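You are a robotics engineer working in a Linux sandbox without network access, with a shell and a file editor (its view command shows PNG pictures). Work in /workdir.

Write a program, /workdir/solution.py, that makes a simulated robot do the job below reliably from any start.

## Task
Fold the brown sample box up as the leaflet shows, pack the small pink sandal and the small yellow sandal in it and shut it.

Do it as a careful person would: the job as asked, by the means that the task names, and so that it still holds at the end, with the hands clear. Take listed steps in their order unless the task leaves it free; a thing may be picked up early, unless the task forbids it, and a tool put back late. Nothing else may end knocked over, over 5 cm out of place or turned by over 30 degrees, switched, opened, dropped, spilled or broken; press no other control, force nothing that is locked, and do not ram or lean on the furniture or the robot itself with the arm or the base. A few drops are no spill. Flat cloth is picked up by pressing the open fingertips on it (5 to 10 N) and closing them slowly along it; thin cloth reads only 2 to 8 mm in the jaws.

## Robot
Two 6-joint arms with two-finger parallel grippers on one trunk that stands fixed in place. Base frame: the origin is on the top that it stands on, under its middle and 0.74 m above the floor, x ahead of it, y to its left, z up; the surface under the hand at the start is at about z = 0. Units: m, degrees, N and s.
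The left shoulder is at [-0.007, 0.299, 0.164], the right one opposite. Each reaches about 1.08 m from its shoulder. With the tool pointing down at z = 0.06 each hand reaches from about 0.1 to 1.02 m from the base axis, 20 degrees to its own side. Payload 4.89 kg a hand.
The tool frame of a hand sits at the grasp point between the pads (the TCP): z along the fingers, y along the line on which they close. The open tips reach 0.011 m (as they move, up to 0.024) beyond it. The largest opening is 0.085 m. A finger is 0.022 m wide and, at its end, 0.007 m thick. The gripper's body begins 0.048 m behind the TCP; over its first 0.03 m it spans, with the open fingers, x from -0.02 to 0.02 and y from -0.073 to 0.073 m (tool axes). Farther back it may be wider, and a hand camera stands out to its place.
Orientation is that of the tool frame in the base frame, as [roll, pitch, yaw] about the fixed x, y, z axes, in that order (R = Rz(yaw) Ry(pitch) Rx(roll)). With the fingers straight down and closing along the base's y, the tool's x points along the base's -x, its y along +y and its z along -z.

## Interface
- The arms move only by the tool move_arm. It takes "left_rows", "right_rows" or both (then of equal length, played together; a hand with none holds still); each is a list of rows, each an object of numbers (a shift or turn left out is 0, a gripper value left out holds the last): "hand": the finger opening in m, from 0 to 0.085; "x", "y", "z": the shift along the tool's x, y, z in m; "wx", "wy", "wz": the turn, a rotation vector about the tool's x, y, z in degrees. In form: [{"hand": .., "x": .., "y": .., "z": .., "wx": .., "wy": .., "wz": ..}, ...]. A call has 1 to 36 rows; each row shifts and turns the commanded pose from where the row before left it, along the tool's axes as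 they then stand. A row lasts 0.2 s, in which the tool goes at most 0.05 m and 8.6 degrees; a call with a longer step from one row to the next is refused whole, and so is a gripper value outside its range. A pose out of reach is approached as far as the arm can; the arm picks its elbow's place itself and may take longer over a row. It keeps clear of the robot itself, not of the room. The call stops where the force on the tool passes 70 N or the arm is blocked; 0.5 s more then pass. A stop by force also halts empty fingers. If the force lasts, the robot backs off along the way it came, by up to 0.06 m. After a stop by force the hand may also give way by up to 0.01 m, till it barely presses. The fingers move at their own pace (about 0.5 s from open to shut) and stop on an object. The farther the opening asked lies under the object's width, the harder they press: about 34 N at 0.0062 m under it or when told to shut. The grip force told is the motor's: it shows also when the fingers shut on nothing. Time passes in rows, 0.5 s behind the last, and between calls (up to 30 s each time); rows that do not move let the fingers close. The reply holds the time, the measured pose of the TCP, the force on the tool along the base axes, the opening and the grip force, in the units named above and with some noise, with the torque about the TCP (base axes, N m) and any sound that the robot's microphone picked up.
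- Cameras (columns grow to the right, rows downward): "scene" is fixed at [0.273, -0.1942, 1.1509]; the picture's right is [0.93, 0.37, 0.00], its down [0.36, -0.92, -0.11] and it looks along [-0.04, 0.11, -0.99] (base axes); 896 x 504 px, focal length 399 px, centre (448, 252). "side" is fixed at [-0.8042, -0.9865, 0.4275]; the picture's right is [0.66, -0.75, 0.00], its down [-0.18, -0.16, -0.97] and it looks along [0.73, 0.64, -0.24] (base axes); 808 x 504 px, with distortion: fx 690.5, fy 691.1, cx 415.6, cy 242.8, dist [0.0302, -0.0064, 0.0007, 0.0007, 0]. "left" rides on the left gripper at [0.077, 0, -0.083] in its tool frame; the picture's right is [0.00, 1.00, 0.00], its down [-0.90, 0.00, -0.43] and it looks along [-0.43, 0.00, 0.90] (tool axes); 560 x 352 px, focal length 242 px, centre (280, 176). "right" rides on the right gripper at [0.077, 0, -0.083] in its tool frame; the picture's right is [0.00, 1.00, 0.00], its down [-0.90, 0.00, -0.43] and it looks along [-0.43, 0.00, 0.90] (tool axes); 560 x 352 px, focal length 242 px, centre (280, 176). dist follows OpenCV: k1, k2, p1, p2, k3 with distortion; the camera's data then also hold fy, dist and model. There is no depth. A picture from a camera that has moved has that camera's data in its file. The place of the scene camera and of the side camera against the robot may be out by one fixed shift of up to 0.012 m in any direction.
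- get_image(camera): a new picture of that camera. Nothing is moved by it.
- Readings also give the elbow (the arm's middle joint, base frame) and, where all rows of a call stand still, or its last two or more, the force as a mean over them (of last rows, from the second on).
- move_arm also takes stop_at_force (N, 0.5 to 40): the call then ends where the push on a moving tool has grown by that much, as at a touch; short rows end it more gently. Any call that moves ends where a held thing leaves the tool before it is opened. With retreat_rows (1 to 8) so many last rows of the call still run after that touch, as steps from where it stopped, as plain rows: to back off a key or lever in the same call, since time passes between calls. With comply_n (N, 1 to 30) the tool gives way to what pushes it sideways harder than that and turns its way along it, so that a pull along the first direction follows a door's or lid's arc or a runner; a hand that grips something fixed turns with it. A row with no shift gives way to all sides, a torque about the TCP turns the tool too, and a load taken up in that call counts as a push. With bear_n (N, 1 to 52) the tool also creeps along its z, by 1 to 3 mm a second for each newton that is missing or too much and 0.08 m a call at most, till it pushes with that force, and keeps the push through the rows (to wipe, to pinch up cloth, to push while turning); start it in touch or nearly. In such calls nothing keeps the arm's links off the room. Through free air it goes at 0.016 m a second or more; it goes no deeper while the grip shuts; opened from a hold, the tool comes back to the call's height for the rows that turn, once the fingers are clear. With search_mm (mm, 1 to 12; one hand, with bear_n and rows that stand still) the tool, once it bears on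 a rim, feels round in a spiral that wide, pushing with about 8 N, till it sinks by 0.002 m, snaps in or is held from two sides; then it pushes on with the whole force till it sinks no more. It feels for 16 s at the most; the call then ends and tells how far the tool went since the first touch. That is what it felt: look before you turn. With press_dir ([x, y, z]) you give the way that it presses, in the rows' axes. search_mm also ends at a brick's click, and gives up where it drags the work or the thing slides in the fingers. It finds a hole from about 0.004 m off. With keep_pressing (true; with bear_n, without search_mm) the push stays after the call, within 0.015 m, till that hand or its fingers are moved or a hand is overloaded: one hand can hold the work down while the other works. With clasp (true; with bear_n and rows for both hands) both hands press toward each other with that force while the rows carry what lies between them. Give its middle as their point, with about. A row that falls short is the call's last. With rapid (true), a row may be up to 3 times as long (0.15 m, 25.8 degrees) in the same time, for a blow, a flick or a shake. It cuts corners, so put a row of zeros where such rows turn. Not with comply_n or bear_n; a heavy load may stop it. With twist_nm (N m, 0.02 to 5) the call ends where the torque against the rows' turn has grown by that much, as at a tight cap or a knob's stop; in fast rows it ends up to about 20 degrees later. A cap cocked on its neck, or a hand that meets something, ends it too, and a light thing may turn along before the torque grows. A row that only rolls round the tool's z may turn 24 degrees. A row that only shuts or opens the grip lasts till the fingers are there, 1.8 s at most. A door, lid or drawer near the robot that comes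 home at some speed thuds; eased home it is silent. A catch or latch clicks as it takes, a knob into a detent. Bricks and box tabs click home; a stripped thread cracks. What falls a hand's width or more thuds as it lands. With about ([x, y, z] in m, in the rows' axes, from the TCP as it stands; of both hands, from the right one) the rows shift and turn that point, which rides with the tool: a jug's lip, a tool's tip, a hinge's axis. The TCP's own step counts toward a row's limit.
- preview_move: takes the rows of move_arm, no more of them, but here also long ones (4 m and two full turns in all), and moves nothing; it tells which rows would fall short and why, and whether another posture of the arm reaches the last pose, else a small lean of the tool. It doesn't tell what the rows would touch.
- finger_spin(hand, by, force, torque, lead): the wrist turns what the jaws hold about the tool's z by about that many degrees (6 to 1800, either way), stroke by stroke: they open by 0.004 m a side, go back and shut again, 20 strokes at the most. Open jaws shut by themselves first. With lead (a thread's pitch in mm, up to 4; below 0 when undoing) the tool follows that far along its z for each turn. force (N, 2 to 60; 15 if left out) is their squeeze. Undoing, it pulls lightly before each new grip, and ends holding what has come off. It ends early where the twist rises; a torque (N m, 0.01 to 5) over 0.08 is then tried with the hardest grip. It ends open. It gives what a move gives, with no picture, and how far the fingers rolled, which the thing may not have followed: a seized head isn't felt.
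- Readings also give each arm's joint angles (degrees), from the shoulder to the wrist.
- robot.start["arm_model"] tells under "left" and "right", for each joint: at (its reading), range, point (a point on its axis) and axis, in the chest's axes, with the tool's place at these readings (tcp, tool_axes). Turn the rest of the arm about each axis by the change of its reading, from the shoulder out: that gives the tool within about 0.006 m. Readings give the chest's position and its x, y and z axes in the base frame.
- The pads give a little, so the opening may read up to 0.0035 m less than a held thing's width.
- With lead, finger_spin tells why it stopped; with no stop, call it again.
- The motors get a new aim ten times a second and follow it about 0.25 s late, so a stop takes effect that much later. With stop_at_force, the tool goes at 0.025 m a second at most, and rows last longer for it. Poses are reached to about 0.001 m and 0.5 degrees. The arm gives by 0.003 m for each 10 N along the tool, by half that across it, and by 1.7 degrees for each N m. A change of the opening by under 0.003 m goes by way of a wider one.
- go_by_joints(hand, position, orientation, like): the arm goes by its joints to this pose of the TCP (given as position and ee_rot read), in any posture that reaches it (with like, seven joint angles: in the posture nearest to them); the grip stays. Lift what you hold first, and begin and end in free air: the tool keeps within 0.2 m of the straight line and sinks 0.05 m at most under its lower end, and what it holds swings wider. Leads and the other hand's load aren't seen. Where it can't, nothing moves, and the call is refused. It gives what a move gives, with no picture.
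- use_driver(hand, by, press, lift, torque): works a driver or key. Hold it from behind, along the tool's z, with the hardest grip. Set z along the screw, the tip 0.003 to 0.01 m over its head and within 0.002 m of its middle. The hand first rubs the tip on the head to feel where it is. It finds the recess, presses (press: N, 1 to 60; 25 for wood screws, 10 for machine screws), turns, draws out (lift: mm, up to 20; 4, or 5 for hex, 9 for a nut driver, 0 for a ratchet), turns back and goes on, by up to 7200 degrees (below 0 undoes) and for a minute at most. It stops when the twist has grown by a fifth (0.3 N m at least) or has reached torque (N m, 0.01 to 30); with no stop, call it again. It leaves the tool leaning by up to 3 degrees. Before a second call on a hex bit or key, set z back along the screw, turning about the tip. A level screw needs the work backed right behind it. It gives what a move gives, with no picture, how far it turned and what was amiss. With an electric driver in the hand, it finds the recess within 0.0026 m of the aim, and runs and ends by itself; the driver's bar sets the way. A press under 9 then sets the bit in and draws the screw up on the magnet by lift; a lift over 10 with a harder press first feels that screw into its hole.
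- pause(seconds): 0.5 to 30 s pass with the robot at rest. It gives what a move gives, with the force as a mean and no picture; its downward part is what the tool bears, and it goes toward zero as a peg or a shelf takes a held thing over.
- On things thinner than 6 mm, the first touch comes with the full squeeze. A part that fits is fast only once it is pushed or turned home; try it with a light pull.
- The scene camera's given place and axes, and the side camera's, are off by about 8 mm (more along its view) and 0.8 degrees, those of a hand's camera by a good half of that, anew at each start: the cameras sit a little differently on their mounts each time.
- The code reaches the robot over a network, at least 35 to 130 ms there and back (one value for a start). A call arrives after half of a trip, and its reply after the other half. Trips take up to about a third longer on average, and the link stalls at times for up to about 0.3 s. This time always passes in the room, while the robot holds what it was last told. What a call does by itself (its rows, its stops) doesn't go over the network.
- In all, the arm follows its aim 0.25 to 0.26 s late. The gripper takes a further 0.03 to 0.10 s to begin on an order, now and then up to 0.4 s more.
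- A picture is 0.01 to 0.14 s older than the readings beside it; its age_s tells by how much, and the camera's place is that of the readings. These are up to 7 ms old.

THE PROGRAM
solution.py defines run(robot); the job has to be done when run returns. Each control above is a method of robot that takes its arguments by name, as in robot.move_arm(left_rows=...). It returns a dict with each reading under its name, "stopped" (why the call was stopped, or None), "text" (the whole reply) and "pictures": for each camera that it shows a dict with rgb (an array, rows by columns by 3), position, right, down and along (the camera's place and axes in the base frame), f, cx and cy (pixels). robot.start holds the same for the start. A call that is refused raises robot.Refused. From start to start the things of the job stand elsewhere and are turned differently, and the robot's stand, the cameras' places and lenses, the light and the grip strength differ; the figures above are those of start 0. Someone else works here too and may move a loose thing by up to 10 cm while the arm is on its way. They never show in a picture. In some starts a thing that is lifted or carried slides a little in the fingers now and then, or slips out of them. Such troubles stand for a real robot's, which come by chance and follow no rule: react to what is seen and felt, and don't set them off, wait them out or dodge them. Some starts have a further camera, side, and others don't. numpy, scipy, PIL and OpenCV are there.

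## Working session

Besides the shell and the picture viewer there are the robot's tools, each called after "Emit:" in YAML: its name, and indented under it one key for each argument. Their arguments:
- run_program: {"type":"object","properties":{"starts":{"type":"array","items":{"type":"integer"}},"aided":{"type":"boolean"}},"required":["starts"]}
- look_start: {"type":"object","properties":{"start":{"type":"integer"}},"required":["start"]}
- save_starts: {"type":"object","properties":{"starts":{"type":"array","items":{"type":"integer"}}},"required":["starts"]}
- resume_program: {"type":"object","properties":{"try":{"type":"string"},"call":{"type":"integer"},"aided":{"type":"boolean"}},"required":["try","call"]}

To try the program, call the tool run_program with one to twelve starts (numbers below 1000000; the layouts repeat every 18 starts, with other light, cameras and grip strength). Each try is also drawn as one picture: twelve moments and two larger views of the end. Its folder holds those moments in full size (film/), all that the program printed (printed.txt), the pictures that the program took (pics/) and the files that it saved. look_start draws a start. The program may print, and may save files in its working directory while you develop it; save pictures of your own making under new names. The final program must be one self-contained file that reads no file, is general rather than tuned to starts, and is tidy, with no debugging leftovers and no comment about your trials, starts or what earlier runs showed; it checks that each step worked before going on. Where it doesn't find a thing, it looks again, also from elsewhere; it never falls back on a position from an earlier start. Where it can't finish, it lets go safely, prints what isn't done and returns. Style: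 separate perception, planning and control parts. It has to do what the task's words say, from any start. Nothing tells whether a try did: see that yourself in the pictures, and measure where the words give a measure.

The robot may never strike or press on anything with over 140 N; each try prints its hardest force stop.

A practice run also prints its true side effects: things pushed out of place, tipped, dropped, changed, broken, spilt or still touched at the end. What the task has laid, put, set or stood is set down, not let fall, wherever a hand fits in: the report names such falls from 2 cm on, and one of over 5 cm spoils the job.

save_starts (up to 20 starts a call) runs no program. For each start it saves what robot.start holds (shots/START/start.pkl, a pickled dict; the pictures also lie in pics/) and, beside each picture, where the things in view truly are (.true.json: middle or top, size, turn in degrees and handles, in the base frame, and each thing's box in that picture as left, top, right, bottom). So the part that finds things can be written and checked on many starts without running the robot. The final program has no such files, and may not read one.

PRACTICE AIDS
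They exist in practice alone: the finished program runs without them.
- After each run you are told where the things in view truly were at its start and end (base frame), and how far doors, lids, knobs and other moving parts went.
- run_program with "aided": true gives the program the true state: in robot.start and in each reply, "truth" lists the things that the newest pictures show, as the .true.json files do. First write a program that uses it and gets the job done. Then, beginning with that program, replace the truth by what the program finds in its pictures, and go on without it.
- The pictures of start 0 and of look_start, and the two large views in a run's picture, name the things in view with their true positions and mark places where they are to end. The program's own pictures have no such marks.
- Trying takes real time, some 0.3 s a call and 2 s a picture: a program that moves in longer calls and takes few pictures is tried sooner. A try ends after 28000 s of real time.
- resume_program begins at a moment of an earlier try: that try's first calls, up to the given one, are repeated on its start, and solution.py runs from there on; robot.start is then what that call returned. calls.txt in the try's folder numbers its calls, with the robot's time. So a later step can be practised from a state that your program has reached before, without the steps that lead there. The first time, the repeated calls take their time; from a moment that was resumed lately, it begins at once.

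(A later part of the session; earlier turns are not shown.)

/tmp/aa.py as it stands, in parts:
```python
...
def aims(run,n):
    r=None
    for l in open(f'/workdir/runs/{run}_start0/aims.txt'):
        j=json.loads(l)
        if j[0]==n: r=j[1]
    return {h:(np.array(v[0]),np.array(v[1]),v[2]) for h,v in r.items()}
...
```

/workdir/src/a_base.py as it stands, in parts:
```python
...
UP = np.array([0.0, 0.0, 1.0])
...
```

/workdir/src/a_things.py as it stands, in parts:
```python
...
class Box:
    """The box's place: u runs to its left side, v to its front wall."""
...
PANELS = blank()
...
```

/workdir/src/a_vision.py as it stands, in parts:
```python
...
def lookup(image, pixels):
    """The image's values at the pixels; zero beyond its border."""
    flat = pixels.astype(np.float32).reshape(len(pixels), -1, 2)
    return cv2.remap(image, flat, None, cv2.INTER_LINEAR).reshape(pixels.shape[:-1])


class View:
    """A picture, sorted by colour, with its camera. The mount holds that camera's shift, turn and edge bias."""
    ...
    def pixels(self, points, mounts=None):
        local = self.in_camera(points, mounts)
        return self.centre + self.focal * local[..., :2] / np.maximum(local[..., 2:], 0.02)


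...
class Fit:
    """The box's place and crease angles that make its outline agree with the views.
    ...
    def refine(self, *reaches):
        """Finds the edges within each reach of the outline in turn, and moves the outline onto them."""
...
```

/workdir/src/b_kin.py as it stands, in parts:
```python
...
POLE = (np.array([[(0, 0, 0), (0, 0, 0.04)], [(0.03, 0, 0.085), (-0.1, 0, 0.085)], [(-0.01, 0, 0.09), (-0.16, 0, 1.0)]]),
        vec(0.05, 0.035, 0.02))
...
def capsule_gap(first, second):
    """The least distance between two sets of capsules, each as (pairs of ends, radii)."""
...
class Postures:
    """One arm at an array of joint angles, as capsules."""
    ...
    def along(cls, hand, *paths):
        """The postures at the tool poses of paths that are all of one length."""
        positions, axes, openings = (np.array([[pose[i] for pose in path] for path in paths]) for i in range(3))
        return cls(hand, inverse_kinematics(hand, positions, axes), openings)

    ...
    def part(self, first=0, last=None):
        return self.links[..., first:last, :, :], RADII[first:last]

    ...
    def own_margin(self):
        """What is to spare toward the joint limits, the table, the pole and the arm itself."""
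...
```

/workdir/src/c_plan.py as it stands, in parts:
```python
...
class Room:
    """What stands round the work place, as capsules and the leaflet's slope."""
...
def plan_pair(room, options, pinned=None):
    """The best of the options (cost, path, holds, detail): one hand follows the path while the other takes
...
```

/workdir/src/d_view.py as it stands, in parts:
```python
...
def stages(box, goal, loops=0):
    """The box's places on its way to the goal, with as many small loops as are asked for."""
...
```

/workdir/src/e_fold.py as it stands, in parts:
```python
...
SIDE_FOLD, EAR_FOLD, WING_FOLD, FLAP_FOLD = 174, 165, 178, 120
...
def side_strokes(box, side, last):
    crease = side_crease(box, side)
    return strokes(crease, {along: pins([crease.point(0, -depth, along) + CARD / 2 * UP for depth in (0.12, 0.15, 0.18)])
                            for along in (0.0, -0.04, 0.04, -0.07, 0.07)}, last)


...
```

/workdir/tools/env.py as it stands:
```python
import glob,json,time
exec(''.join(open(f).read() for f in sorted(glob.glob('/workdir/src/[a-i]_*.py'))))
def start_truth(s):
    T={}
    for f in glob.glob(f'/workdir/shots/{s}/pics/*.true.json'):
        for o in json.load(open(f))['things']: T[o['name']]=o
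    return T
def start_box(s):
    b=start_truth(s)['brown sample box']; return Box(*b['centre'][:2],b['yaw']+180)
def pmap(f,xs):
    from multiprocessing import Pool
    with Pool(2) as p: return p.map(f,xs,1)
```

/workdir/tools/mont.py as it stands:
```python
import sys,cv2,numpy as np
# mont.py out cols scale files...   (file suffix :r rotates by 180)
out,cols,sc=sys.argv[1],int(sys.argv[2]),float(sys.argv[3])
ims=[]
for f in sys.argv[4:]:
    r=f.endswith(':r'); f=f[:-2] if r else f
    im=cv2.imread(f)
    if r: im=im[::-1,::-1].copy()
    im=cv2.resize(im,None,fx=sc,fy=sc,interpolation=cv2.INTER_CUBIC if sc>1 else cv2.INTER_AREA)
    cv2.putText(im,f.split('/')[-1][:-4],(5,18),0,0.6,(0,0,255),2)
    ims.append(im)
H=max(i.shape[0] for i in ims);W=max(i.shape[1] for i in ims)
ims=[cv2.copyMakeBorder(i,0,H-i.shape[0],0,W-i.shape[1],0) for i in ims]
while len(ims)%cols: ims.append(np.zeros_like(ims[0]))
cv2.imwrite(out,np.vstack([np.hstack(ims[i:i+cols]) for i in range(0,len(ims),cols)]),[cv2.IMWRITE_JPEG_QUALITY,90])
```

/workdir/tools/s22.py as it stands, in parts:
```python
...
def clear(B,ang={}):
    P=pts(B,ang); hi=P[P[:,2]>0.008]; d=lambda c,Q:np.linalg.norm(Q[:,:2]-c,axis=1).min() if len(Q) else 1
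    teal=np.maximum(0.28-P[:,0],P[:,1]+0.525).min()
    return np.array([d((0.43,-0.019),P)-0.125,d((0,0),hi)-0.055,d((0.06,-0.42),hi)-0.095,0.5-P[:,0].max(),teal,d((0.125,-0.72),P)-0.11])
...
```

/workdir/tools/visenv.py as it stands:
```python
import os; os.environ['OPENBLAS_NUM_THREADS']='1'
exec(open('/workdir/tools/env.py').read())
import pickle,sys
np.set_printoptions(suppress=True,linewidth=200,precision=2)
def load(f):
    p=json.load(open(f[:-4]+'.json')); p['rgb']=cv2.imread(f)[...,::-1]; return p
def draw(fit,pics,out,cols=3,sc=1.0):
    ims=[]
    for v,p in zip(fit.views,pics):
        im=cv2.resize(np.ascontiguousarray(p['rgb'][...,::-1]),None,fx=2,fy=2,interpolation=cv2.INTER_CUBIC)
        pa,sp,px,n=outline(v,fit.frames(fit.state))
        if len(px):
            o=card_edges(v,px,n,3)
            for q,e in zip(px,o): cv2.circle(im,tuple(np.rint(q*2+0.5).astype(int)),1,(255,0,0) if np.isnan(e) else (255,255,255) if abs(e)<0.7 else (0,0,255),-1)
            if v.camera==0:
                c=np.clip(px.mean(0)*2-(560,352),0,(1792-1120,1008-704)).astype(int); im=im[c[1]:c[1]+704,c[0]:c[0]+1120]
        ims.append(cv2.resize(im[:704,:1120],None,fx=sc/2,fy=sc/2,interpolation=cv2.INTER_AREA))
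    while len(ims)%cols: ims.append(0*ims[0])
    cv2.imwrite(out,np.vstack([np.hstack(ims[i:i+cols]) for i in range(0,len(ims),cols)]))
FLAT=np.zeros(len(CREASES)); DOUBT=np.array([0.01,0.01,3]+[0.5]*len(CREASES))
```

View /workdir/v/c0.png

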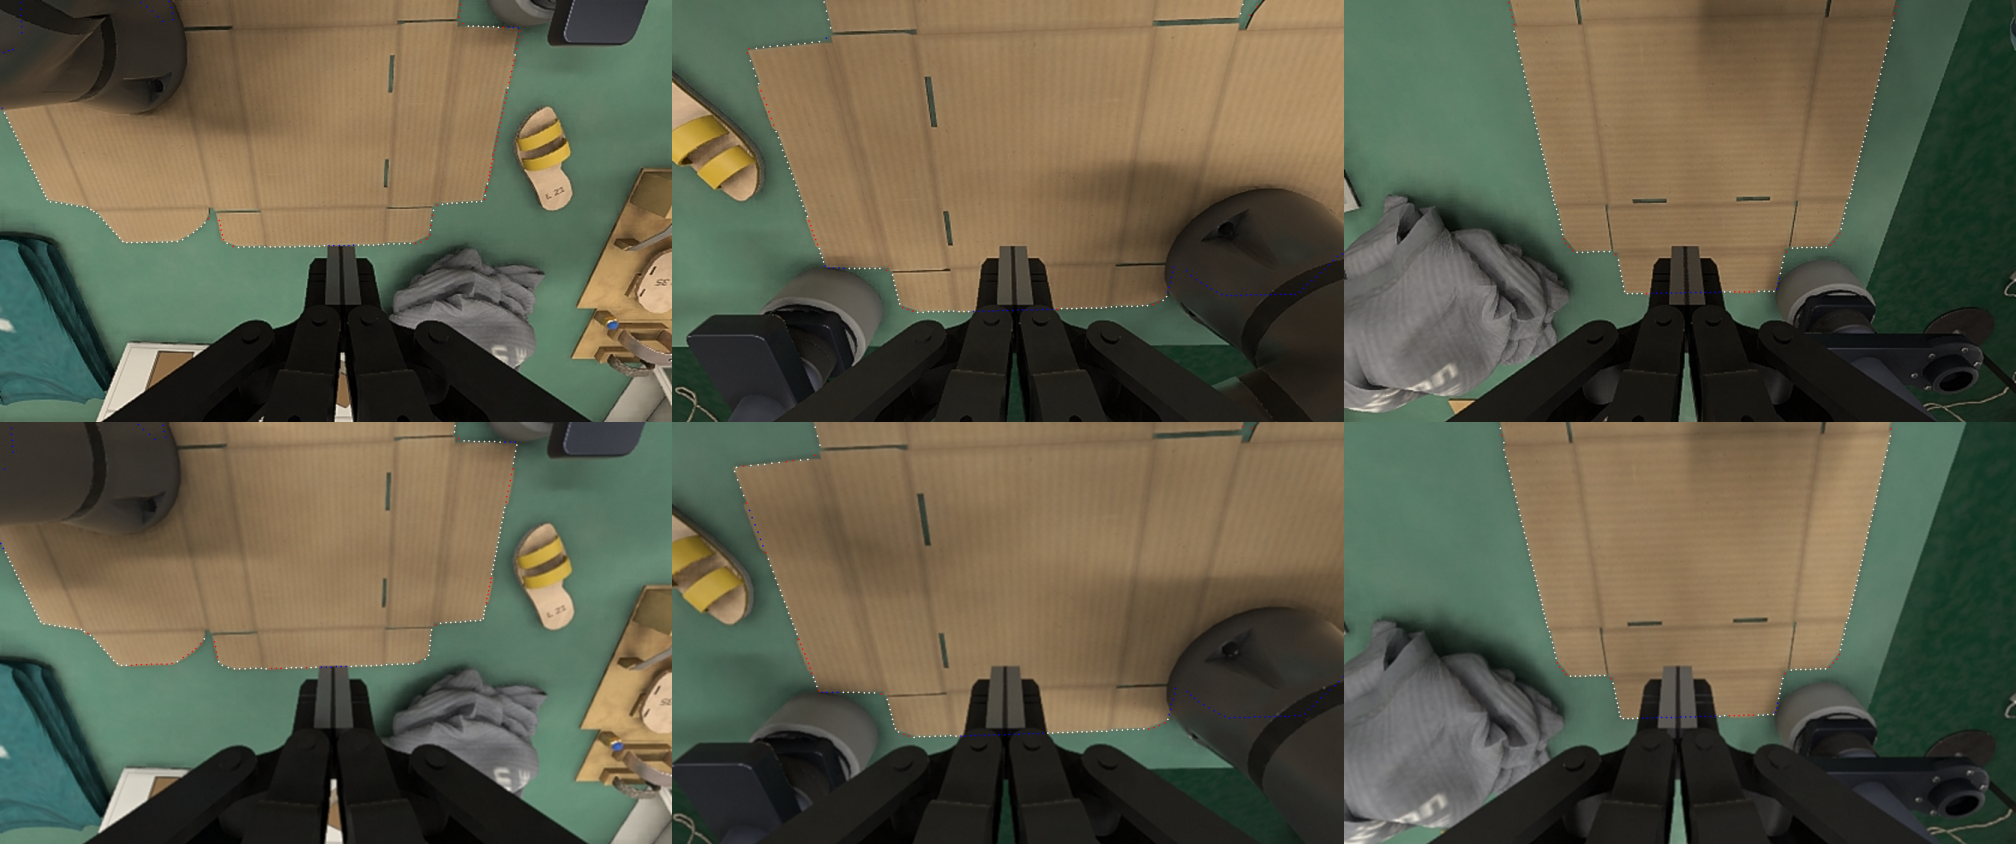

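```bash
cd /workdir; sed -i 's/^MOUNT_DOUBT = .*/MOUNT_DOUBT = np.array([(0.008, 0.008, 0.016, 0.8, 0.8, 0.8, 0.3), *[(0.004, 0.004, 0.009, 0.4, 0.4, 0.4, 0.3)] * 2])/' src/a_vision.py
cat > tools/v3.py <<'P'
exec(open('/workdir/tools/visenv.py').read())
TR={0:(0.153,-0.208,2.0),6:(0.142,-0.188,88.2),13:(0.231,-0.195,0.8),3:(0.137,-0.218,-21.0)}
SA={0:[(0.193,0.066,-149),(0.058,0.243,25)],6:[(0.262,0.076,-1),(0.073,0.209,-63)],13:[(0.133,0.05,0),(0.104,0.17,-73)],3:[(0.138,0.055,-23),(0.102,0.17,-8)]}
def rect(v,p,B,us,vs,z):
    P=B.origin+us[None,:,None]*B.u+vs[:,None,None]*B.v+z*UP; px=v.pixels(P).astype(np.float32)
    return cv2.remap(np.ascontiguousarray(p['rgb']),px,None,cv2.INTER_CUBIC),lookup(v.card,px),lookup(v.green,px)
def job(s):
    fs=sorted(glob.glob(f'runs/063_start{s}/pics/*.png')); hs=[f for f in fs if 'side' not in f and 'scene' not in f and '000_' not in f]
    M=np.zeros((3,7)); pics=[load(f) for f in hs]; vs=[View(f.split('_')[-1][:-4],p,M) for f,p in zip(hs,pics)]
    f=Fit(vs[:6],[*TR[s],*FLAT],DOUBT*np.array([1,1,1]+[0.01]*14),True).refine(0.02,0.01,0.005,0.003,0.003)
    U=np.arange(-0.18,0.18,0.0005); V=np.arange(0.22,-0.37,-0.0005); C=G=0
    for v,p in zip(vs[:8],pics): r,c,g=rect(v,p,f.box,U,V,0.002); C=C+c; G=G+g
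    sand=[[rect(vs[6+i],pics[6+i],Box(*SA[s][i]),np.arange(-0.08,0.08,0.0004),np.arange(0.04,-0.04,-0.0004),z)[0] for z in (0.011,0.026)] for i in (0,1)]
    pickle.dump(M,open(f'v/M{s}.pkl','wb'))
    return C,G,sand,M
R=pmap(job,TR); C=sum(r[0] for r in R); G=sum(r[1] for r in R)
for r in R: print(r[3][1:]*(1000,1000,1000,1,1,1,1))
F=C/(C+G+1e-3); F[C+G<0.5]=0.5
pickle.dump(F,open('v/F.pkl','wb'))
im=cv2.cvtColor((F*200).astype(np.uint8),cv2.COLOR_GRAY2BGR); im=cv2.resize(im,None,fx=2,fy=2)
for p in PANELS.values(): cv2.polylines(im,[np.array([((u+0.18)*4000+0.5,(0.22-v)*4000+0.5) for u,v in p[3]]).round().astype(np.int32)],True,(0,0,255),1)
cv2.imwrite('v/a.png',np.rot90(im)[:760])
S=np.vstack([np.hstack([x for pair in r[2] for x in pair]) for r in R])[...,::-1].copy()
for i in range(4):
    for j in range(4):
        for a in range(-7,8): cv2.line(S,(j*400+200+a*25,i*200+97),(j*400+200+a*25,i*200+103),(255,0,0) if a else (0,0,255))
        for a in range(-3,4): cv2.line(S,(j*400+197,i*200+100+a*25),(j*400+203,i*200+100+a*25),(255,0,0))
cv2.imwrite('v/b.png',S)
P
python3 tools/v3.py
```

```text
[[ 0.59  2.13  8.01  0.31  0.29  0.41  0.1 ]
 [-4.59 -0.82  2.15 -0.07  0.49 -0.01 -0.1 ]]
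[[  0.12  -0.41 -12.77  -0.03  -0.4   -0.1    0.02]
 [  0.38   1.7   -1.02   0.06   0.43   0.08  -0.05]]
[[ 1.61  1.4  -8.9   0.01  0.03  0.16  0.06]
 [-1.66  1.   -2.93  0.12  0.2  -0.05  0.01]]
[[ 2.78  2.09  5.02 -0.19  0.14 -0.08 -0.13]
 [ 1.6   4.19 -2.18  0.05 -0.08  0.04  0.02]]
```

View /workdir/v/a.png

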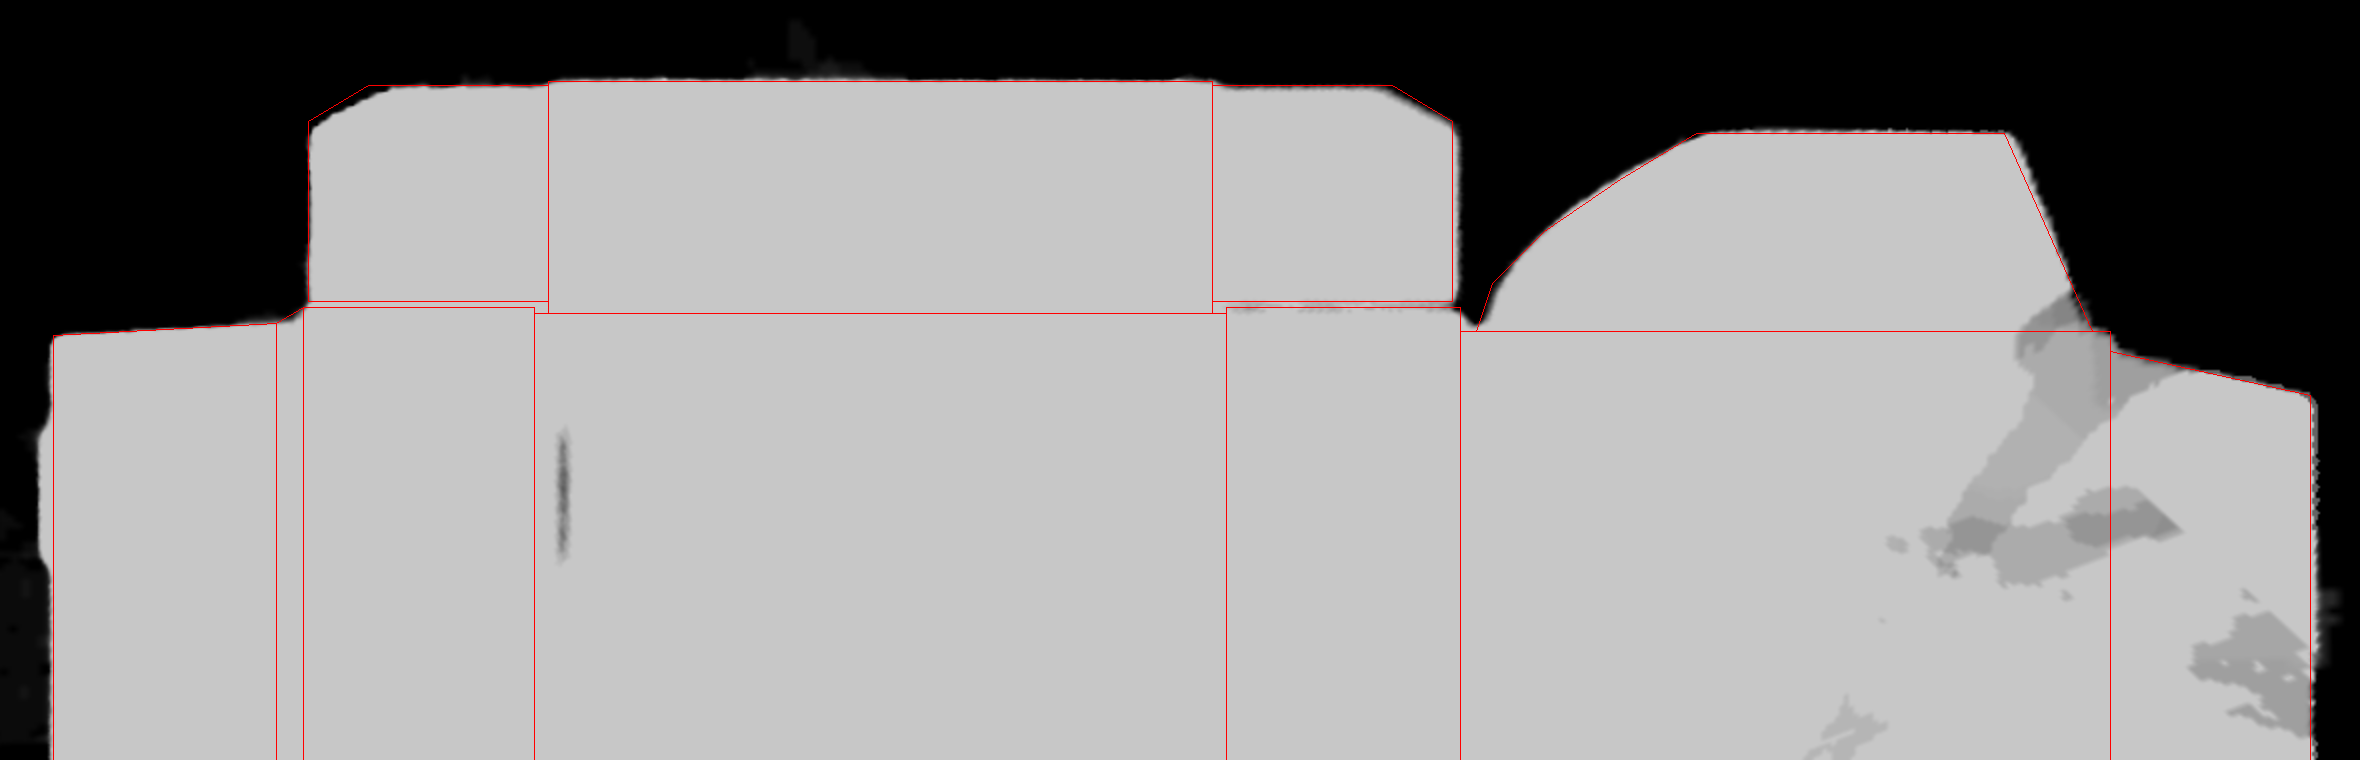

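View /workdir/v/b.png

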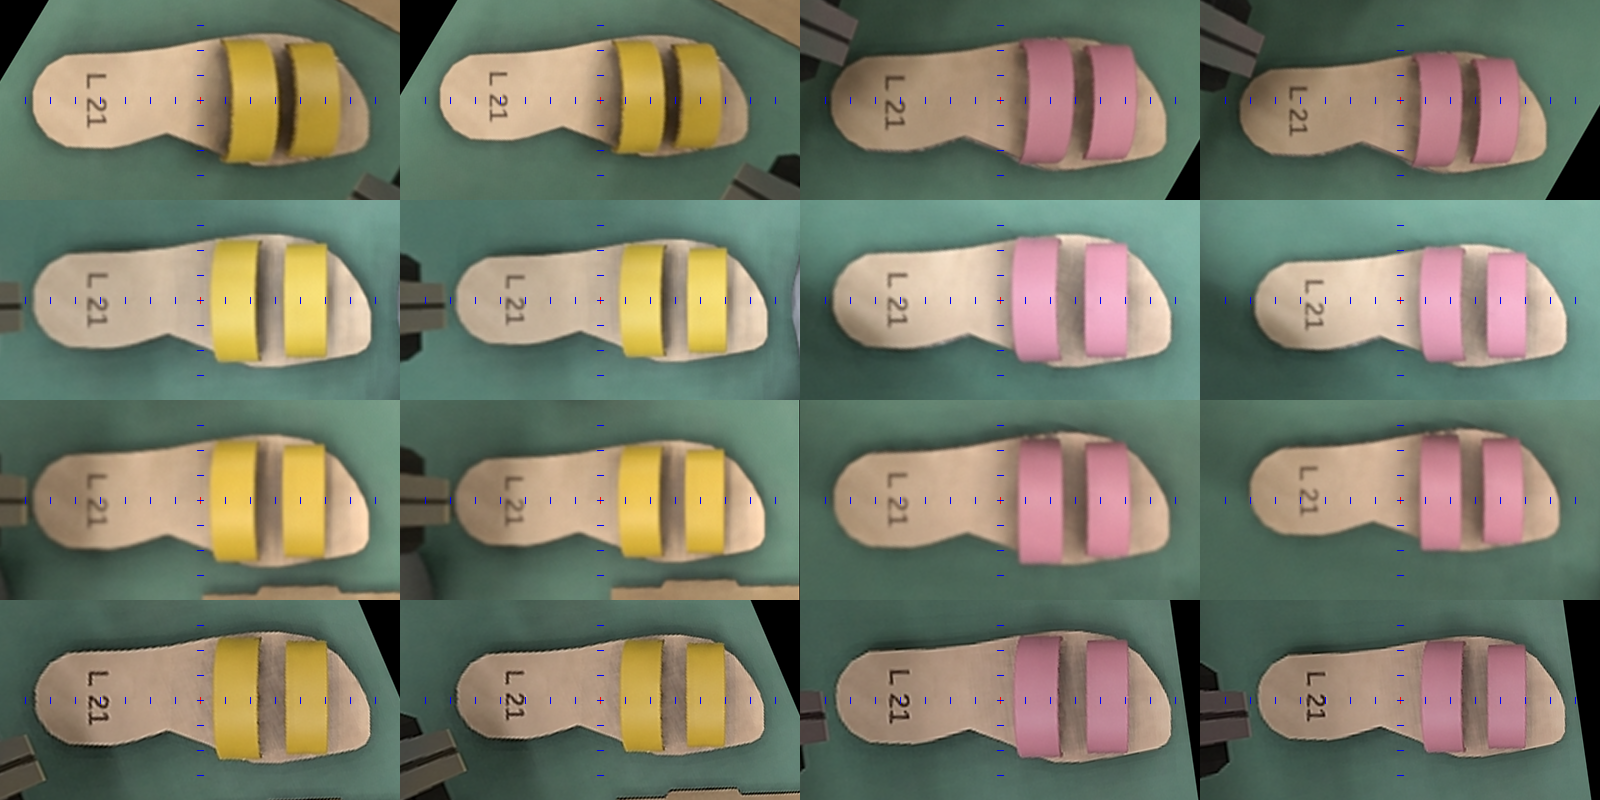

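```bash
cd /workdir; cat tools/s22.py; tail -5 runs/063_start0/calls.txt | cut -c1-300; cat > /tmp/t.py <<'P'
exec(open('/workdir/tools/visenv.py').read())
for l in list(open('runs/063_start0/aims.txt'))[-3:]:
    n,a=json.loads(l); p=a['left']; P=Postures.along('left',[(np.array(p[0]),np.array(p[1]),p[2])])
    print(n,np.array(p[0]),np.array(p[1]).round(2).tolist(),P.q,P.own_margin())
    e,r=P.part(0); print([(i,[round(float(capsule_gap((e[0,0,i:i+1],r[i:i+1]),(POLE[0][j:j+1],POLE[1][j:j+1]))),3) for j in range(3)]) for i in range(4,14)])
    b=P.part(5,16); print([capsule_gap(b,P.part(i,i+1)) for i in range(3)])
for s in range(18):
    B=start_box(s); print(s,B.origin,B.angle, round(plan_pair(Room(),side_strokes(B,1,SIDE_FOLD))[0],3))
P
python3 /tmp/t.py
```

```text
exec(open('/workdir/tools/visenv.py').read())
f=lambda b:'%3.0f%s'%(b[0]*1000,b[1][0][0]) if b[1] else '  - '
def pts(B,ang={}):
    fr=panel_frames(B,[ang.get(c,0) for c in CREASES]); P=[]
    for s,R,t in zip(SLABS,*fr):
        c=s[::2]@R.T+t
        for a,b in zip(c,np.roll(c,-1,0)): P+=list(a+(b-a)*np.linspace(0,1,8)[:,None])
    return np.array(P)
def clear(B,ang={}):
    P=pts(B,ang); hi=P[P[:,2]>0.008]; d=lambda c,Q:np.linalg.norm(Q[:,:2]-c,axis=1).min() if len(Q) else 1
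    teal=np.maximum(0.28-P[:,0],P[:,1]+0.525).min()
    return np.array([d((0.43,-0.019),P)-0.125,d((0,0),hi)-0.055,d((0.06,-0.42),hi)-0.095,0.5-P[:,0].max(),teal,d((0.125,-0.72),P)-0.11])
def job(a):
    B=Box(*a); room=Room(); o=[]
    if clear(B).min()<0.005: return
    for s in (1,-1):
        c=min(clear(B,{('side',s):t}).min() for t in (20,45,90,135))
        r=plan_pair(room,side_strokes(B,s,174)) if c>0 else (0,None)
        o.append((round(c*1000),f(r)))
    if any('-' not in x[1] for x in o): return a,o
if __name__=='__main__' and len(sys.argv)==1:
    for s in range(0):
        B=start_box(s); T=start_truth(s); print(s,B.origin[:2]*1000,B.angle,(clear(B)*1000).round(),[(T[k]['centre'][:2],T[k]['yaw']) for k in('small yellow sandal','small pink sandal') if k in T],T['box leaflet']['centre'][:2],T['box leaflet']['yaw'],T['grey t-shirt']['centre'][:2])
    for r in pmap(job,[(x/1000,y/1000,az) for az in range(-10,60,10) for x in range(140,250,20) for y in range(-250,-100,25)]):
        if r: print(*r)
26 55.6 s get_image
27 55.7 s get_image
28 57.4 s move_arm
29 58.2 s move_arm
30 59.2 s move_arm
27 [-0.    0.22  0.1 ] [[0.97, 0.03, 0.24], [-0.03, -0.97, 0.24], [0.24, -0.24, -0.94]] [[[ 86.76 -24.95 145.8  107.22 104.78 -91.47]]] [[0.04]]
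[(4, [0.322, 0.3, 0.228]), (5, [0.312, 0.292, 0.196]), (6, [0.235, 0.205, 0.089]), (7, [0.2, 0.177, 0.094]), (8, [0.154, 0.143, 0.119]), (9, [0.176, 0.16, 0.158]), (10, [0.124, 0.117, 0.12]), (11, [0.187, 0.19, 0.201]), (12, [0.15, 0.149, 0.148]), (13, [0.166, 0.169, 0.173])]
[array([[0.09]]), array([[0.09]]), array([[0.11]])]
28 [0.04 0.06 0.14] [[0.99, 0.12, 0.12], [0.09, -0.98, 0.19], [0.14, -0.18, -0.97]] [[[ 78.17  -7.1  127.39 110.75  99.   -95.04]]] [[-0.]]
[(4, [0.303, 0.27, 0.16]), (5, [0.276, 0.249, 0.066]), (6, [0.24, 0.21, 0.005]), (7, [0.185, 0.155, 0.005]), (8, [0.107, 0.077, 0.006]), (9, [0.151, 0.113, 0.101]), (10, [0.069, 0.034, 0.03]), (11, [0.129, 0.11, 0.088]), (12, [0.062, 0.027, 0.022]), (13, [0.111, 0.087, 0.044])]
[array([[0.21]]), array([[0.22]]), array([[0.21]])]
29 [0.04 0.06 0.14] [[0.99, 0.11, 0.12], [0.09, -0.98, 0.19], [0.14, -0.18, -0.97]] [[[ 78.24  -7.21 127.5  110.86  99.1  -95.07]]] [[-0.]]
[(4, [0.303, 0.27, 0.16]), (5, [0.276, 0.249, 0.066]), (6, [0.24, 0.21, 0.005]), (7, [0.185, 0.155, 0.005]), (8, [0.108, 0.078, 0.006]), (9, [0.151, 0.113, 0.1]), (10, [0.069, 0.034, 0.03]), (11, [0.129, 0.11, 0.088]), (12, [0.062, 0.027, 0.021]), (13, [0.111, 0.087, 0.044])]
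[array([[0.21]]), array([[0.22]]), array([[0.21]])]
0 [ 0.15 -0.21  0.  ] 2.0 0.025
1 [ 0.11 -0.2   0.  ] -7.0 0.018
2 [ 0.23 -0.22  0.  ] 38.0 0.01
3 [ 0.14 -0.22  0.  ] -21.0 0.025
4 [ 0.18 -0.26  0.  ] -7.0 0.025
5 [ 0.23 -0.23  0.  ] -13.0 0.027
6 [ 0.14 -0.19  0.  ] 88.0 0.022
7 [ 0.18 -0.2   0.  ] 10.0 0.02
8 [ 0.12 -0.21  0.  ] 2.0 0.017
9 [ 0.1  -0.21  0.  ] 33.0 0.02
10 [ 0.09 -0.19  0.  ] 1.0 0.025
11 [ 0.18 -0.22  0.  ] 14.0 0.022
12 [ 0.15 -0.15  0.  ] 4.0 0.02
13 [ 0.23 -0.2   0.  ] 1.0 0.022
14 [ 0.12 -0.24  0.  ] 18.0 0.025
15 [ 0.14 -0.24  0.  ] 2.0 0.025
16 [ 0.08 -0.19  0.  ] -11.0 0.019
17 [ 0.21 -0.27  0.  ] -2.0 0.025
```

```bash
cd /workdir; cat > /tmp/t.py <<'P'
__name__='x'
exec(open('/workdir/tools/s22.py').read())
print('shirt pole base leaflet teal blue')
for s in range(18):
    B=start_box(s); G=Box(0.2,-0.135,28)
    c=np.min([clear(B,{('side',1):t}) for t in (20,45,90,135,170)],0)
    d=np.min([clear(b,{('side',1):92,('ear',1,1):-39,('ear',1,-1):-39}) for b in [B]+stages(B,G)],0)
    r=plan_pair(Room(),side_strokes(B,1,SIDE_FOLD))
    print(s,(B.origin[:2]*1000).round(),B.angle,'flat',(clear(B)*1000).round()[[0,3,4,5]],'fold',(c*1000).round()[1:3],'carry',(d*1000).round(),round(r[0],3),r[1][0],r[1][2].along)
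P
python3 /tmp/t.py; python3 tools/mont.py v/a.png 3 0.7 shots/{5,6,13,16,10,2}/pics/000_scene.png
```

```text
shirt pole base leaflet teal blue
0 [ 153. -208.] 2.0 flat [ 10. 184.  19.  44.] fold [154.  72.] carry [ 22. 196. 142.  39.  -8.  44.] 0.025 right 0.04
1 [ 108. -205.] -7.0 flat [ 43. 219.  57.  42.] fold [133.  13.] carry [ 30. 193.  86.  39.  14.  42.] 0.018 right 0.07
2 [ 231. -219.] 38.0 flat [ -5. -19. -26. 140.] fold [145. 208.] carry [ 30. 196. 265. -19. -26. 140.] 0.01 left -0.07
3 [ 137. -218.] -21.0 flat [ 10. 169.  79.  35.] fold [198.  -4.] carry [  5. 196.  67.  39.   7.  35.] 0.025 right 0.07
4 [ 184. -260.] -7.0 flat [  9. 143. -17.  -3.] fold [226.  61.] carry [ -0. 196. 129.  39. -24.  -3.] 0.025 right 0.07
5 [ 233. -234.] -13.0 flat [-58.  84. -17.  31.] fold [274. 100.] carry [-58. 196. 171.  39. -27.  31.] 0.027 right 0.07
6 [ 142. -188.] 88.0 flat [-93.  -2. 174. 263.] fold [-21. 185.] carry [-93.  -8. 240. -23.  36. 169.] 0.022 left -0.07
7 [ 176. -203.] 10.0 flat [ -1. 131. -16.  44.] fold [155. 113.] carry [ 17. 196. 181.  39. -16.  44.] 0.02 left -0.07
8 [ 115. -206.] 2.0 flat [ 45. 222.  33.  47.] fold [119.  41.] carry [ 30. 187. 113.  39.   6.  47.] 0.017 left 0.07
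9 [  98. -214.] 33.0 flat [100. 126.   5.  80.] fold [37. 96.] carry [ 30.  92. 160.  39.   5.  80.] 0.02 left 0.07
10 [  90. -188.] 1.0 flat [ 63. 249.  53.  65.] fold [91. 30.] carry [ 30. 161. 104.  39.  23.  65.] 0.025 left 0.07
11 [ 179. -223.] 14.0 flat [ 10. 111. -31.  34.] fold [155. 117.] carry [ 26. 196. 181.  39. -31.  34.] 0.022 left -0.04
12 [ 148. -155.] 4.0 flat [  7. 185.  26.  95.] fold [131. 103.] carry [ 26. 196. 176.  39.  26.  95.] 0.02 right 0.0
13 [ 231. -195.] 1.0 flat [-65. 108. -26.  59.] fold [227. 145.] carry [-49. 196. 214.  39. -26.  59.] 0.022 right 0.0
14 [ 117. -242.] 18.0 flat [ 83. 157. -25.   6.] fold [98. 62.] carry [ 30. 168. 126.  39. -25.   6.] 0.025 left 0.07
15 [ 144. -241.] 2.0 flat [ 34. 193.   1.  11.] fold [161.  49.] carry [ 30. 196. 118.  39. -17.  11.] 0.025 right 0.07
16 [  77. -189.] -11.0 flat [ 63. 243. 100.  59.] fold [108.  -4.] carry [ 30. 175.  56.  39.  28.  59.] 0.019 left 0.07
17 [ 210. -270.] -2.0 flat [  1. 127. -40. -14.] fold [242.  97.] carry [ -7. 196. 161.  39. -49. -14.] 0.025 right 0.07
```

View /workdir/v/a.png

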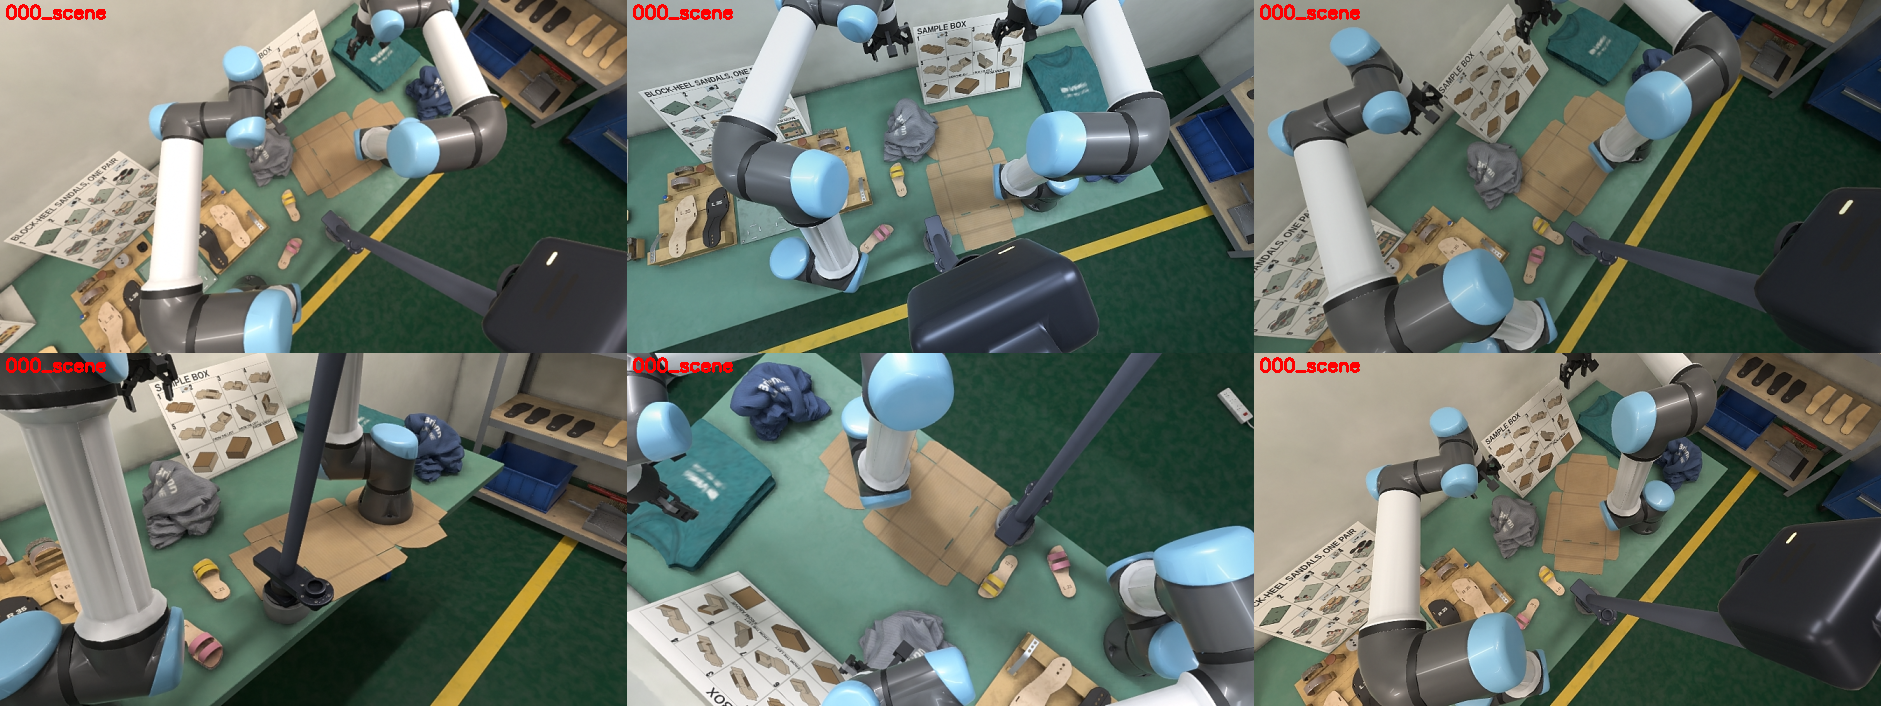

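```bash
cd /workdir; cp -r src old/src_ctx9; grep -h -i "heard" runs/05*/log.txt | head -5; grep -h "rim\|squeeze\|^off\|^open" runs/05[0-6]*/log.txt | cut -c1-220 | tail -32; cat runs/062*/log.txt | cut -c1-220 | tail -30; grep -h "^free\|SEE" runs/061*/log.txt | cut -c1-220
```

```text
  NOTE #139 ['heard: click, click'] [([0.2655, -0.0556, 0.0826], [-6.6, -2.6, 40.0], [-0.24, 0.42, 0.0])]
  NOTE #143 ['heard: click, click'] [([0.2596, -0.0534, 0.0825], [-7.5, -9.1, 52.5], [-0.42, 0.57, 0.06])]
squeeze #139 l aim [-20.  80.  49.] err [ 0.  -0.2  1. ] F [-0.3  0.9  2.9] w 9.7 box [ 2. -4.  2.] 0  fw=90 iw=123 lbe=80 lfe=90 ls=87 rbe=80 rfe=90 rs=87 wt=55
open #144 l aim [-20.  79.  47.] err [0. 0. 0.] F [-0.1 -0.   0.7] w 30.2 box [2. 5. 2.] 0  fw=88 iw=107 lbe=80 lfe=90 ls=88 rbe=79 rfe=90 rs=88 wt=44
squeeze #131 l aim [-20.  80.  49.] err [3.4 0.2 2.1] F [3.5 0.8 5. ] w 12.1 box [ 2. -2.  1.] 1  fw=90 iw=124 lbe=80 lfe=90 ls=87 rbe=80 rfe=90 rs=87 wt=50
rim #134 r aim [97. 83. 88.] err [1.2 0.9 1.4] F [0.1 0.3 0. ] w 0.0 box [ 1. -3.  2.] 1  fw=90 iw=120 lbe=80 lfe=90 ls=88 rbe=80 rfe=90 rs=88 wt=60
rim #135 r aim [97. 83. 85.] err [1.4 0.1 1.5] F [-0.5 -0.9  0.5] w 0.0 box [ 1. -3.  2.] 1  fw=90 iw=120 lbe=80 lfe=90 ls=88 rbe=80 rfe=90 rs=88 wt=60
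rim #136 r aim [97. 83. 81.] err [1.6 0.1 4.2] F [-1.2 -1.4  9.5] w 0.0 box [ 1. -3.  2.] 1  fw=90 iw=119 lbe=80 lfe=90 ls=88 rbe=80 rfe=90 rs=88 wt=60
rim #137 r aim [97. 83. 77.] err [1.6 0.4 7.9] F [-4.8 -1.8 21.7] w 0.0 box [ 1. -3.  2.] 1  fw=90 iw=119 lbe=80 lfe=90 ls=88 rbe=80 rfe=90 rs=88 wt=61
rim #138 r aim [97. 83. 73.] err [ 2.1  0.3 10.4] F [-7.8 -0.8 31.1] w 0.0 box [ 1. -3.  2.] 1  fw=90 iw=108 lbe=80 lfe=90 ls=88 rbe=80 rfe=90 rs=88 wt=72
rim #139 r aim [97. 83. 69.] err [ 2.2 -0.  13.4] F [-6.4 -3.  40. ] w 0.0 box [ 1. -3.  3.] 1 1 bw=-1 fw=90 iw=99 lbe=80 lfe=90 ls=89 rbe=80 rfe=90 rs=89 wt=82
off #140 l aim [-20.  80.  49.] err [ 2.4  0.5 -0.2] F [0.7 0.  0.2] w 9.5 box [ 1. -3.  2.] 1  fw=90 iw=99 lbe=80 lfe=90 ls=89 rbe=80 rfe=90 rs=89 wt=82
open #141 l aim [-20.  80.  49.] err [ 2.4  0.5 -0.2] F [-0.3 -0.2 -0.3] w 29.5 box [ 1. -3.  2.] 1  fw=90 iw=99 lbe=80 lfe=90 ls=89 rbe=80 rfe=90 rs=89 wt=80
squeeze #135 l aim [-20.  80.  49.] err [-1.   2.3  0.2] F [0.3 2.8 5.3] w 9.6 box [ 1. -1.  1.] 1  fw=90 iw=124 lbe=94 lfe=90 ls=88 rbe=88 rfe=90 rs=88 wt=55
rim #138 r aim [92. 83. 88.] err [ 1.6  0.6 -1.9] F [-1.2 -0.7  3. ] w 0.0 box [ 0. -2.  2.] 0  fw=90 iw=120 lbe=94 lfe=90 ls=88 rbe=88 rfe=90 rs=88 wt=60
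rim #139 r aim [92. 83. 85.] err [1.5 0.8 0.2] F [-1.7 -0.1  9.3] w 0.0 box [ 0. -2.  2.] 0  fw=90 iw=120 lbe=94 lfe=90 ls=88 rbe=88 rfe=90 rs=88 wt=60
rim #140 r aim [92. 83. 81.] err [1.6 1.1 3.7] F [-4.7 -2.1 22. ] w 0.0 box [ 0. -2.  2.] 0  fw=90 iw=120 lbe=94 lfe=90 ls=88 rbe=88 rfe=90 rs=88 wt=60
rim #141 r aim [92. 83. 77.] err [2.  1.8 7.4] F [-7.8 -3.6 36.2] w 0.0 box [ 0. -2.  3.] 0 1 bw=-1 fw=90 iw=119 lbe=94 lfe=90 ls=88 rbe=88 rfe=90 rs=88 wt=61
rim #142 r aim [92. 83. 73.] err [ 2.1  2.2 11.1] F [-5.3 -7.1 44.9] w 0.0 box [ 1. -2.  3.] 0 1 bw=-1 fw=90 iw=117 lbe=94 lfe=90 ls=88 rbe=88 rfe=90 rs=88 wt=63
rim #143 r aim [92. 83. 69.] err [ 2.2  1.9 13.3] F [-6.9 -9.6 52.5] w 0.0 box [ 1. -2.  3.] 1 1 bw=-2 fw=90 iw=98 lbe=94 lfe=90 ls=89 rbe=88 rfe=90 rs=89 wt=83
off #144 l aim [-20.  80.  49.] err [-0.9  1.5 -0.8] F [ 0.1 -0.2  0.3] w 9.6 box [ 1. -2.  2.] 0  fw=90 iw=98 lbe=94 lfe=90 ls=89 rbe=88 rfe=90 rs=89 wt=83
open #145 l aim [-20.  80.  49.] err [-0.9  1.5 -0.8] F [-0.1  0.3 -0.1] w 30.6 box [ 1. -2.  2.] 0  fw=90 iw=98 lbe=94 lfe=90 ls=89 rbe=88 rfe=90 rs=89 wt=81
SEE #240 [ 0.19 -0.13  0.  ] 36.0 t 0 bw=36 fw=90 iw=98 lbe=94 lfe=90 llw=90 ls=90 lf=70 rbe=87 rs=89 wt=81
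hold #245 l aim [98. 81. 77.] err [ 1.6 -2.4  9. ] F [-0.9  0.8 23.5] w 0.0 box [0. 0. 2.] 0  fw=90 iw=98 lbe=94 lfe=90 llw=90 ls=90 lf=70 rlw=93 wt=81
push #247 r aim [  25. -276.  128.] err [0.6 2.6 1.7] F [-0.1  0.2 -0.4] w 0.0 box [0. 0. 2.] 0  bw=41 fw=90 iw=98 lbe=94 lfe=90 llw=90 ls=90 lf=71 rlw=93 wt=81
push #248 r aim [  25. -199.  190.] err [ 0.9  3.  -1.8] F [-0.1  0.3  0.4] w 0.0 box [0. 0. 2.] 0  bw=62 fw=90 iw=98 lbe=94 lfe=90 llw=90 ls=90 lid=2 lf=71 rlw=93 wt=81
push #249 r aim [  25. -112.  211.] err [-1.2  3.1 -2.5] F [-0.6  0.2 -0.1] w 0.0 box [-1.  1.  2.] 0  bw=85 fw=90 iw=98 lbe=94 lfe=90 llw=90 ls=90 lid=5 lf=71 rbe=89 rlw=93 wt=81
push #250 r aim [ 25. -55. 191.] err [-2.4  1.5  0.7] F [ 1.1 -1.3  1.1] w 0.0 box [-1.  1.  2.] 0  bw=90 fw=90 iw=98 lbe=94 lfe=90 llw=90 ls=90 lid=23 lf=71 rbe=90 rlw=93 wt=81
push #251 r aim [ 25. -29. 158.] err [-2.6 -1.5 -1. ] F [ 0.5 -0.4  0.4] w 0.0 box [-1.  1.  2.] 0  bw=90 fw=90 iw=98 lbe=94 lfe=90 llw=90 ls=90 lid=42 lf=71 rbe=90 rlw=93 wt=81
open #252 r aim [ 25. -57. 123.] err [-2.2  1.5 -0.5] F [ 0.2 -0.6  1.2] w 84.9 box [-1.  1.  2.] 0  bw=90 fw=90 iw=98 lbe=94 lfe=90 llw=90 ls=90 lid=43 lf=71 rbe=90 rlw=93 wt=81
straddle #253 r aim [ 25. -60.  75.] err [-0.8  1.9  0.4] F [-0.3 -1.8  0.5] w 84.9 box [-1.  1.  2.] 0  bw=90 fw=90 iw=98 lbe=94 lfe=90 llw=90 ls=90 lid=65 lf=71 rbe=90 rlw=93 wt=81
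before #256 l aim [ 25. 136.  89.] err [ 1.   1.2 -0.4] F [-0.   0.6  0.1] w 0.0 box [-1.  2.  2.] 0  bw=90 fw=90 iw=98 lbe=94 lfe=90 llw=90 ls=90 lid=65 lf=68 rbe=90 rlw=93 wt=81
shove #257 l aim [ 25. 120.  89.] err [ 0.9  1.4 -0.2] F [-0.4  0.4 -0.4] w 0.0 box [-1.  2.  2.] 0  bw=90 fw=90 iw=98 lbe=94 lfe=90 llw=90 ls=90 lid=65 lf=68 rbe=90 rlw=93 wt=81
shove #258 l aim [ 25. 103.  89.] err [ 0.1  0.3 -0.3] F [0.8 1.4 0.2] w 0.0 box [-1.  2.  2.] 0  bw=90 fw=90 iw=98 lbe=94 lfe=90 llw=90 ls=90 lid=65 lf=81 rbe=90 rlw=93 wt=81
shove #259 l aim [25. 90. 89.] err [0.2 1.4 0.7] F [-1.1  0.4  0.1] w 0.0 box [-1.  2.  2.] 0  bw=90 fw=90 iw=98 lbe=94 lfe=90 llw=90 ls=90 lid=65 lf=99 rbe=90 rlw=93 wt=81
in #260 r aim [ 25. -60.  67.] err [-3.7  1.8  0.8] F [ 0.8 -0.7  3. ] w 84.9 box [-2.  0.  2.] 0  bw=90 fw=90 iw=98 lbe=94 lfe=90 llw=90 ls=90 lid=72 lf=100 rbe=90 rlw=93 wt=81
in #261 r aim [ 25. -60.  59.] err [-3.6  1.1  1.1] F [-0.6 -1.5  1.4] w 84.9 box [-2.  0.  2.] 0  bw=88 fw=90 iw=98 lbe=94 lfe=90 llw=90 ls=90 lid=79 lf=96 rbe=90 rlw=93 wt=81
alone #262 r aim [ 25. -60.  59.] err [-3.7  1.2  1.1] F [ 0.  -2.   2.3] w 84.9 box [-3.  1.  2.] 0  bw=88 fw=90 iw=98 lbe=94 lfe=90 llw=90 ls=90 lid=79 lf=96 rbe=90 rlw=93 wt=81
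home #263 r aim [ 25. -60.  52.] err [-2.5  0.7 -0.5] F [ 0.6 -0.8  2.5] w 84.9 box [-2.  0.  2.] 0  bw=88 fw=90 iw=98 lbe=90 lfe=90 llw=90 ls=90 lid=87 lf=92 rbe=89 rlw=93 wt=81
home #264 r aim [ 25. -60.  46.] err [-3.2  0.9 -0.3] F [ 0.4 -0.3  2.4] w 84.9 box [-3.  1.  2.] 0  bw=88 fw=90 iw=98 lbe=90 lfe=90 llw=90 ls=90 lid=91 lf=88 rbe=90 rlw=93 wt=81
home #265 r aim [ 25. -60.  42.] err [-2.5  1.  -0.4] F [-0.5  1.1  2.3] w 84.9 box [-2.  0.  2.] 0  bw=88 fw=90 iw=98 lbe=90 lfe=90 llw=90 ls=90 lid=94 lf=86 rbe=90 rlw=93 wt=81
free #266 r aim [ 25. -66. 146.] err [ 0.4  1.9 -2.5] F [1.1 0.1 0.1] w 84.9 box [-2.  0.  2.] 0  bw=88 fw=90 iw=98 lbe=90 lfe=90 llw=90 ls=90 lid=94 lf=86 rbe=90 rlw=93 wt=81
later #267 r aim [ 25. -66. 146.] err [ 0.4  1.9 -2.5] F [1.1 0.1 0.1] w 84.9 box [-2.  0.  2.] 0  bw=88 fw=90 iw=98 lbe=90 lfe=90 llw=90 ls=90 lid=94 lf=86 rbe=90 rlw=93 wt=81
SEE #267 [ 0.188 -0.131  0.   ] 36.0 t 599.4 bw=88 fw=90 iw=98 lbe=90 lfe=90 llw=90 ls=90 lid=94 lf=86 rbe=90 rlw=93 wt=81
SEE #225 [ 0.191 -0.129  0.   ] 36.6 t 0 fw=90 iw=98 lbe=94 lfe=90 llw=92 ls=90 rbe=87 rs=89 wt=81
free #240 r aim [  97. -176.  196.] err [-3.3 -0.6  1.8] F [-0.4 -0.4 -0.8] w 40.1 box [-1. -0.  2.] -1  bw=36 fw=90 iw=98 lbe=94 lfe=90 llw=90 ls=90 lf=70 rbe=87 rs=89 wt=81
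SEE #240 [ 0.19 -0.13  0.  ] 36.0 t 548.7 bw=36 fw=90 iw=98 lbe=94 lfe=90 llw=90 ls=90 lf=70 rbe=87 rs=89 wt=81
SEE #250 [ 0.19  -0.133  0.   ] 38.0 t 568.4 bw=30 fw=90 iw=98 lbe=94 lfe=90 llw=90 ls=90 lid=-2 rbe=87 rlw=93 rs=89 wt=81
free #278 r aim [ 25. -66. 146.] err [-0.9 -1.5 -2. ] F [-0.   0.3 -0.1] w 85.1 box [ 5. 23.  2.] 3  bw=68 fw=90 iw=98 lbe=89 lfe=90 llw=91 ls=90 lid=53 lf=72 rbe=88 rlw=92 wt=81
SEE #279 [ 0.18  -0.112  0.   ] 41.0 t 619.8 bw=68 fw=90 iw=98 lbe=89 lfe=90 llw=91 ls=90 lid=53 lf=72 rbe=88 rlw=92 wt=81
```

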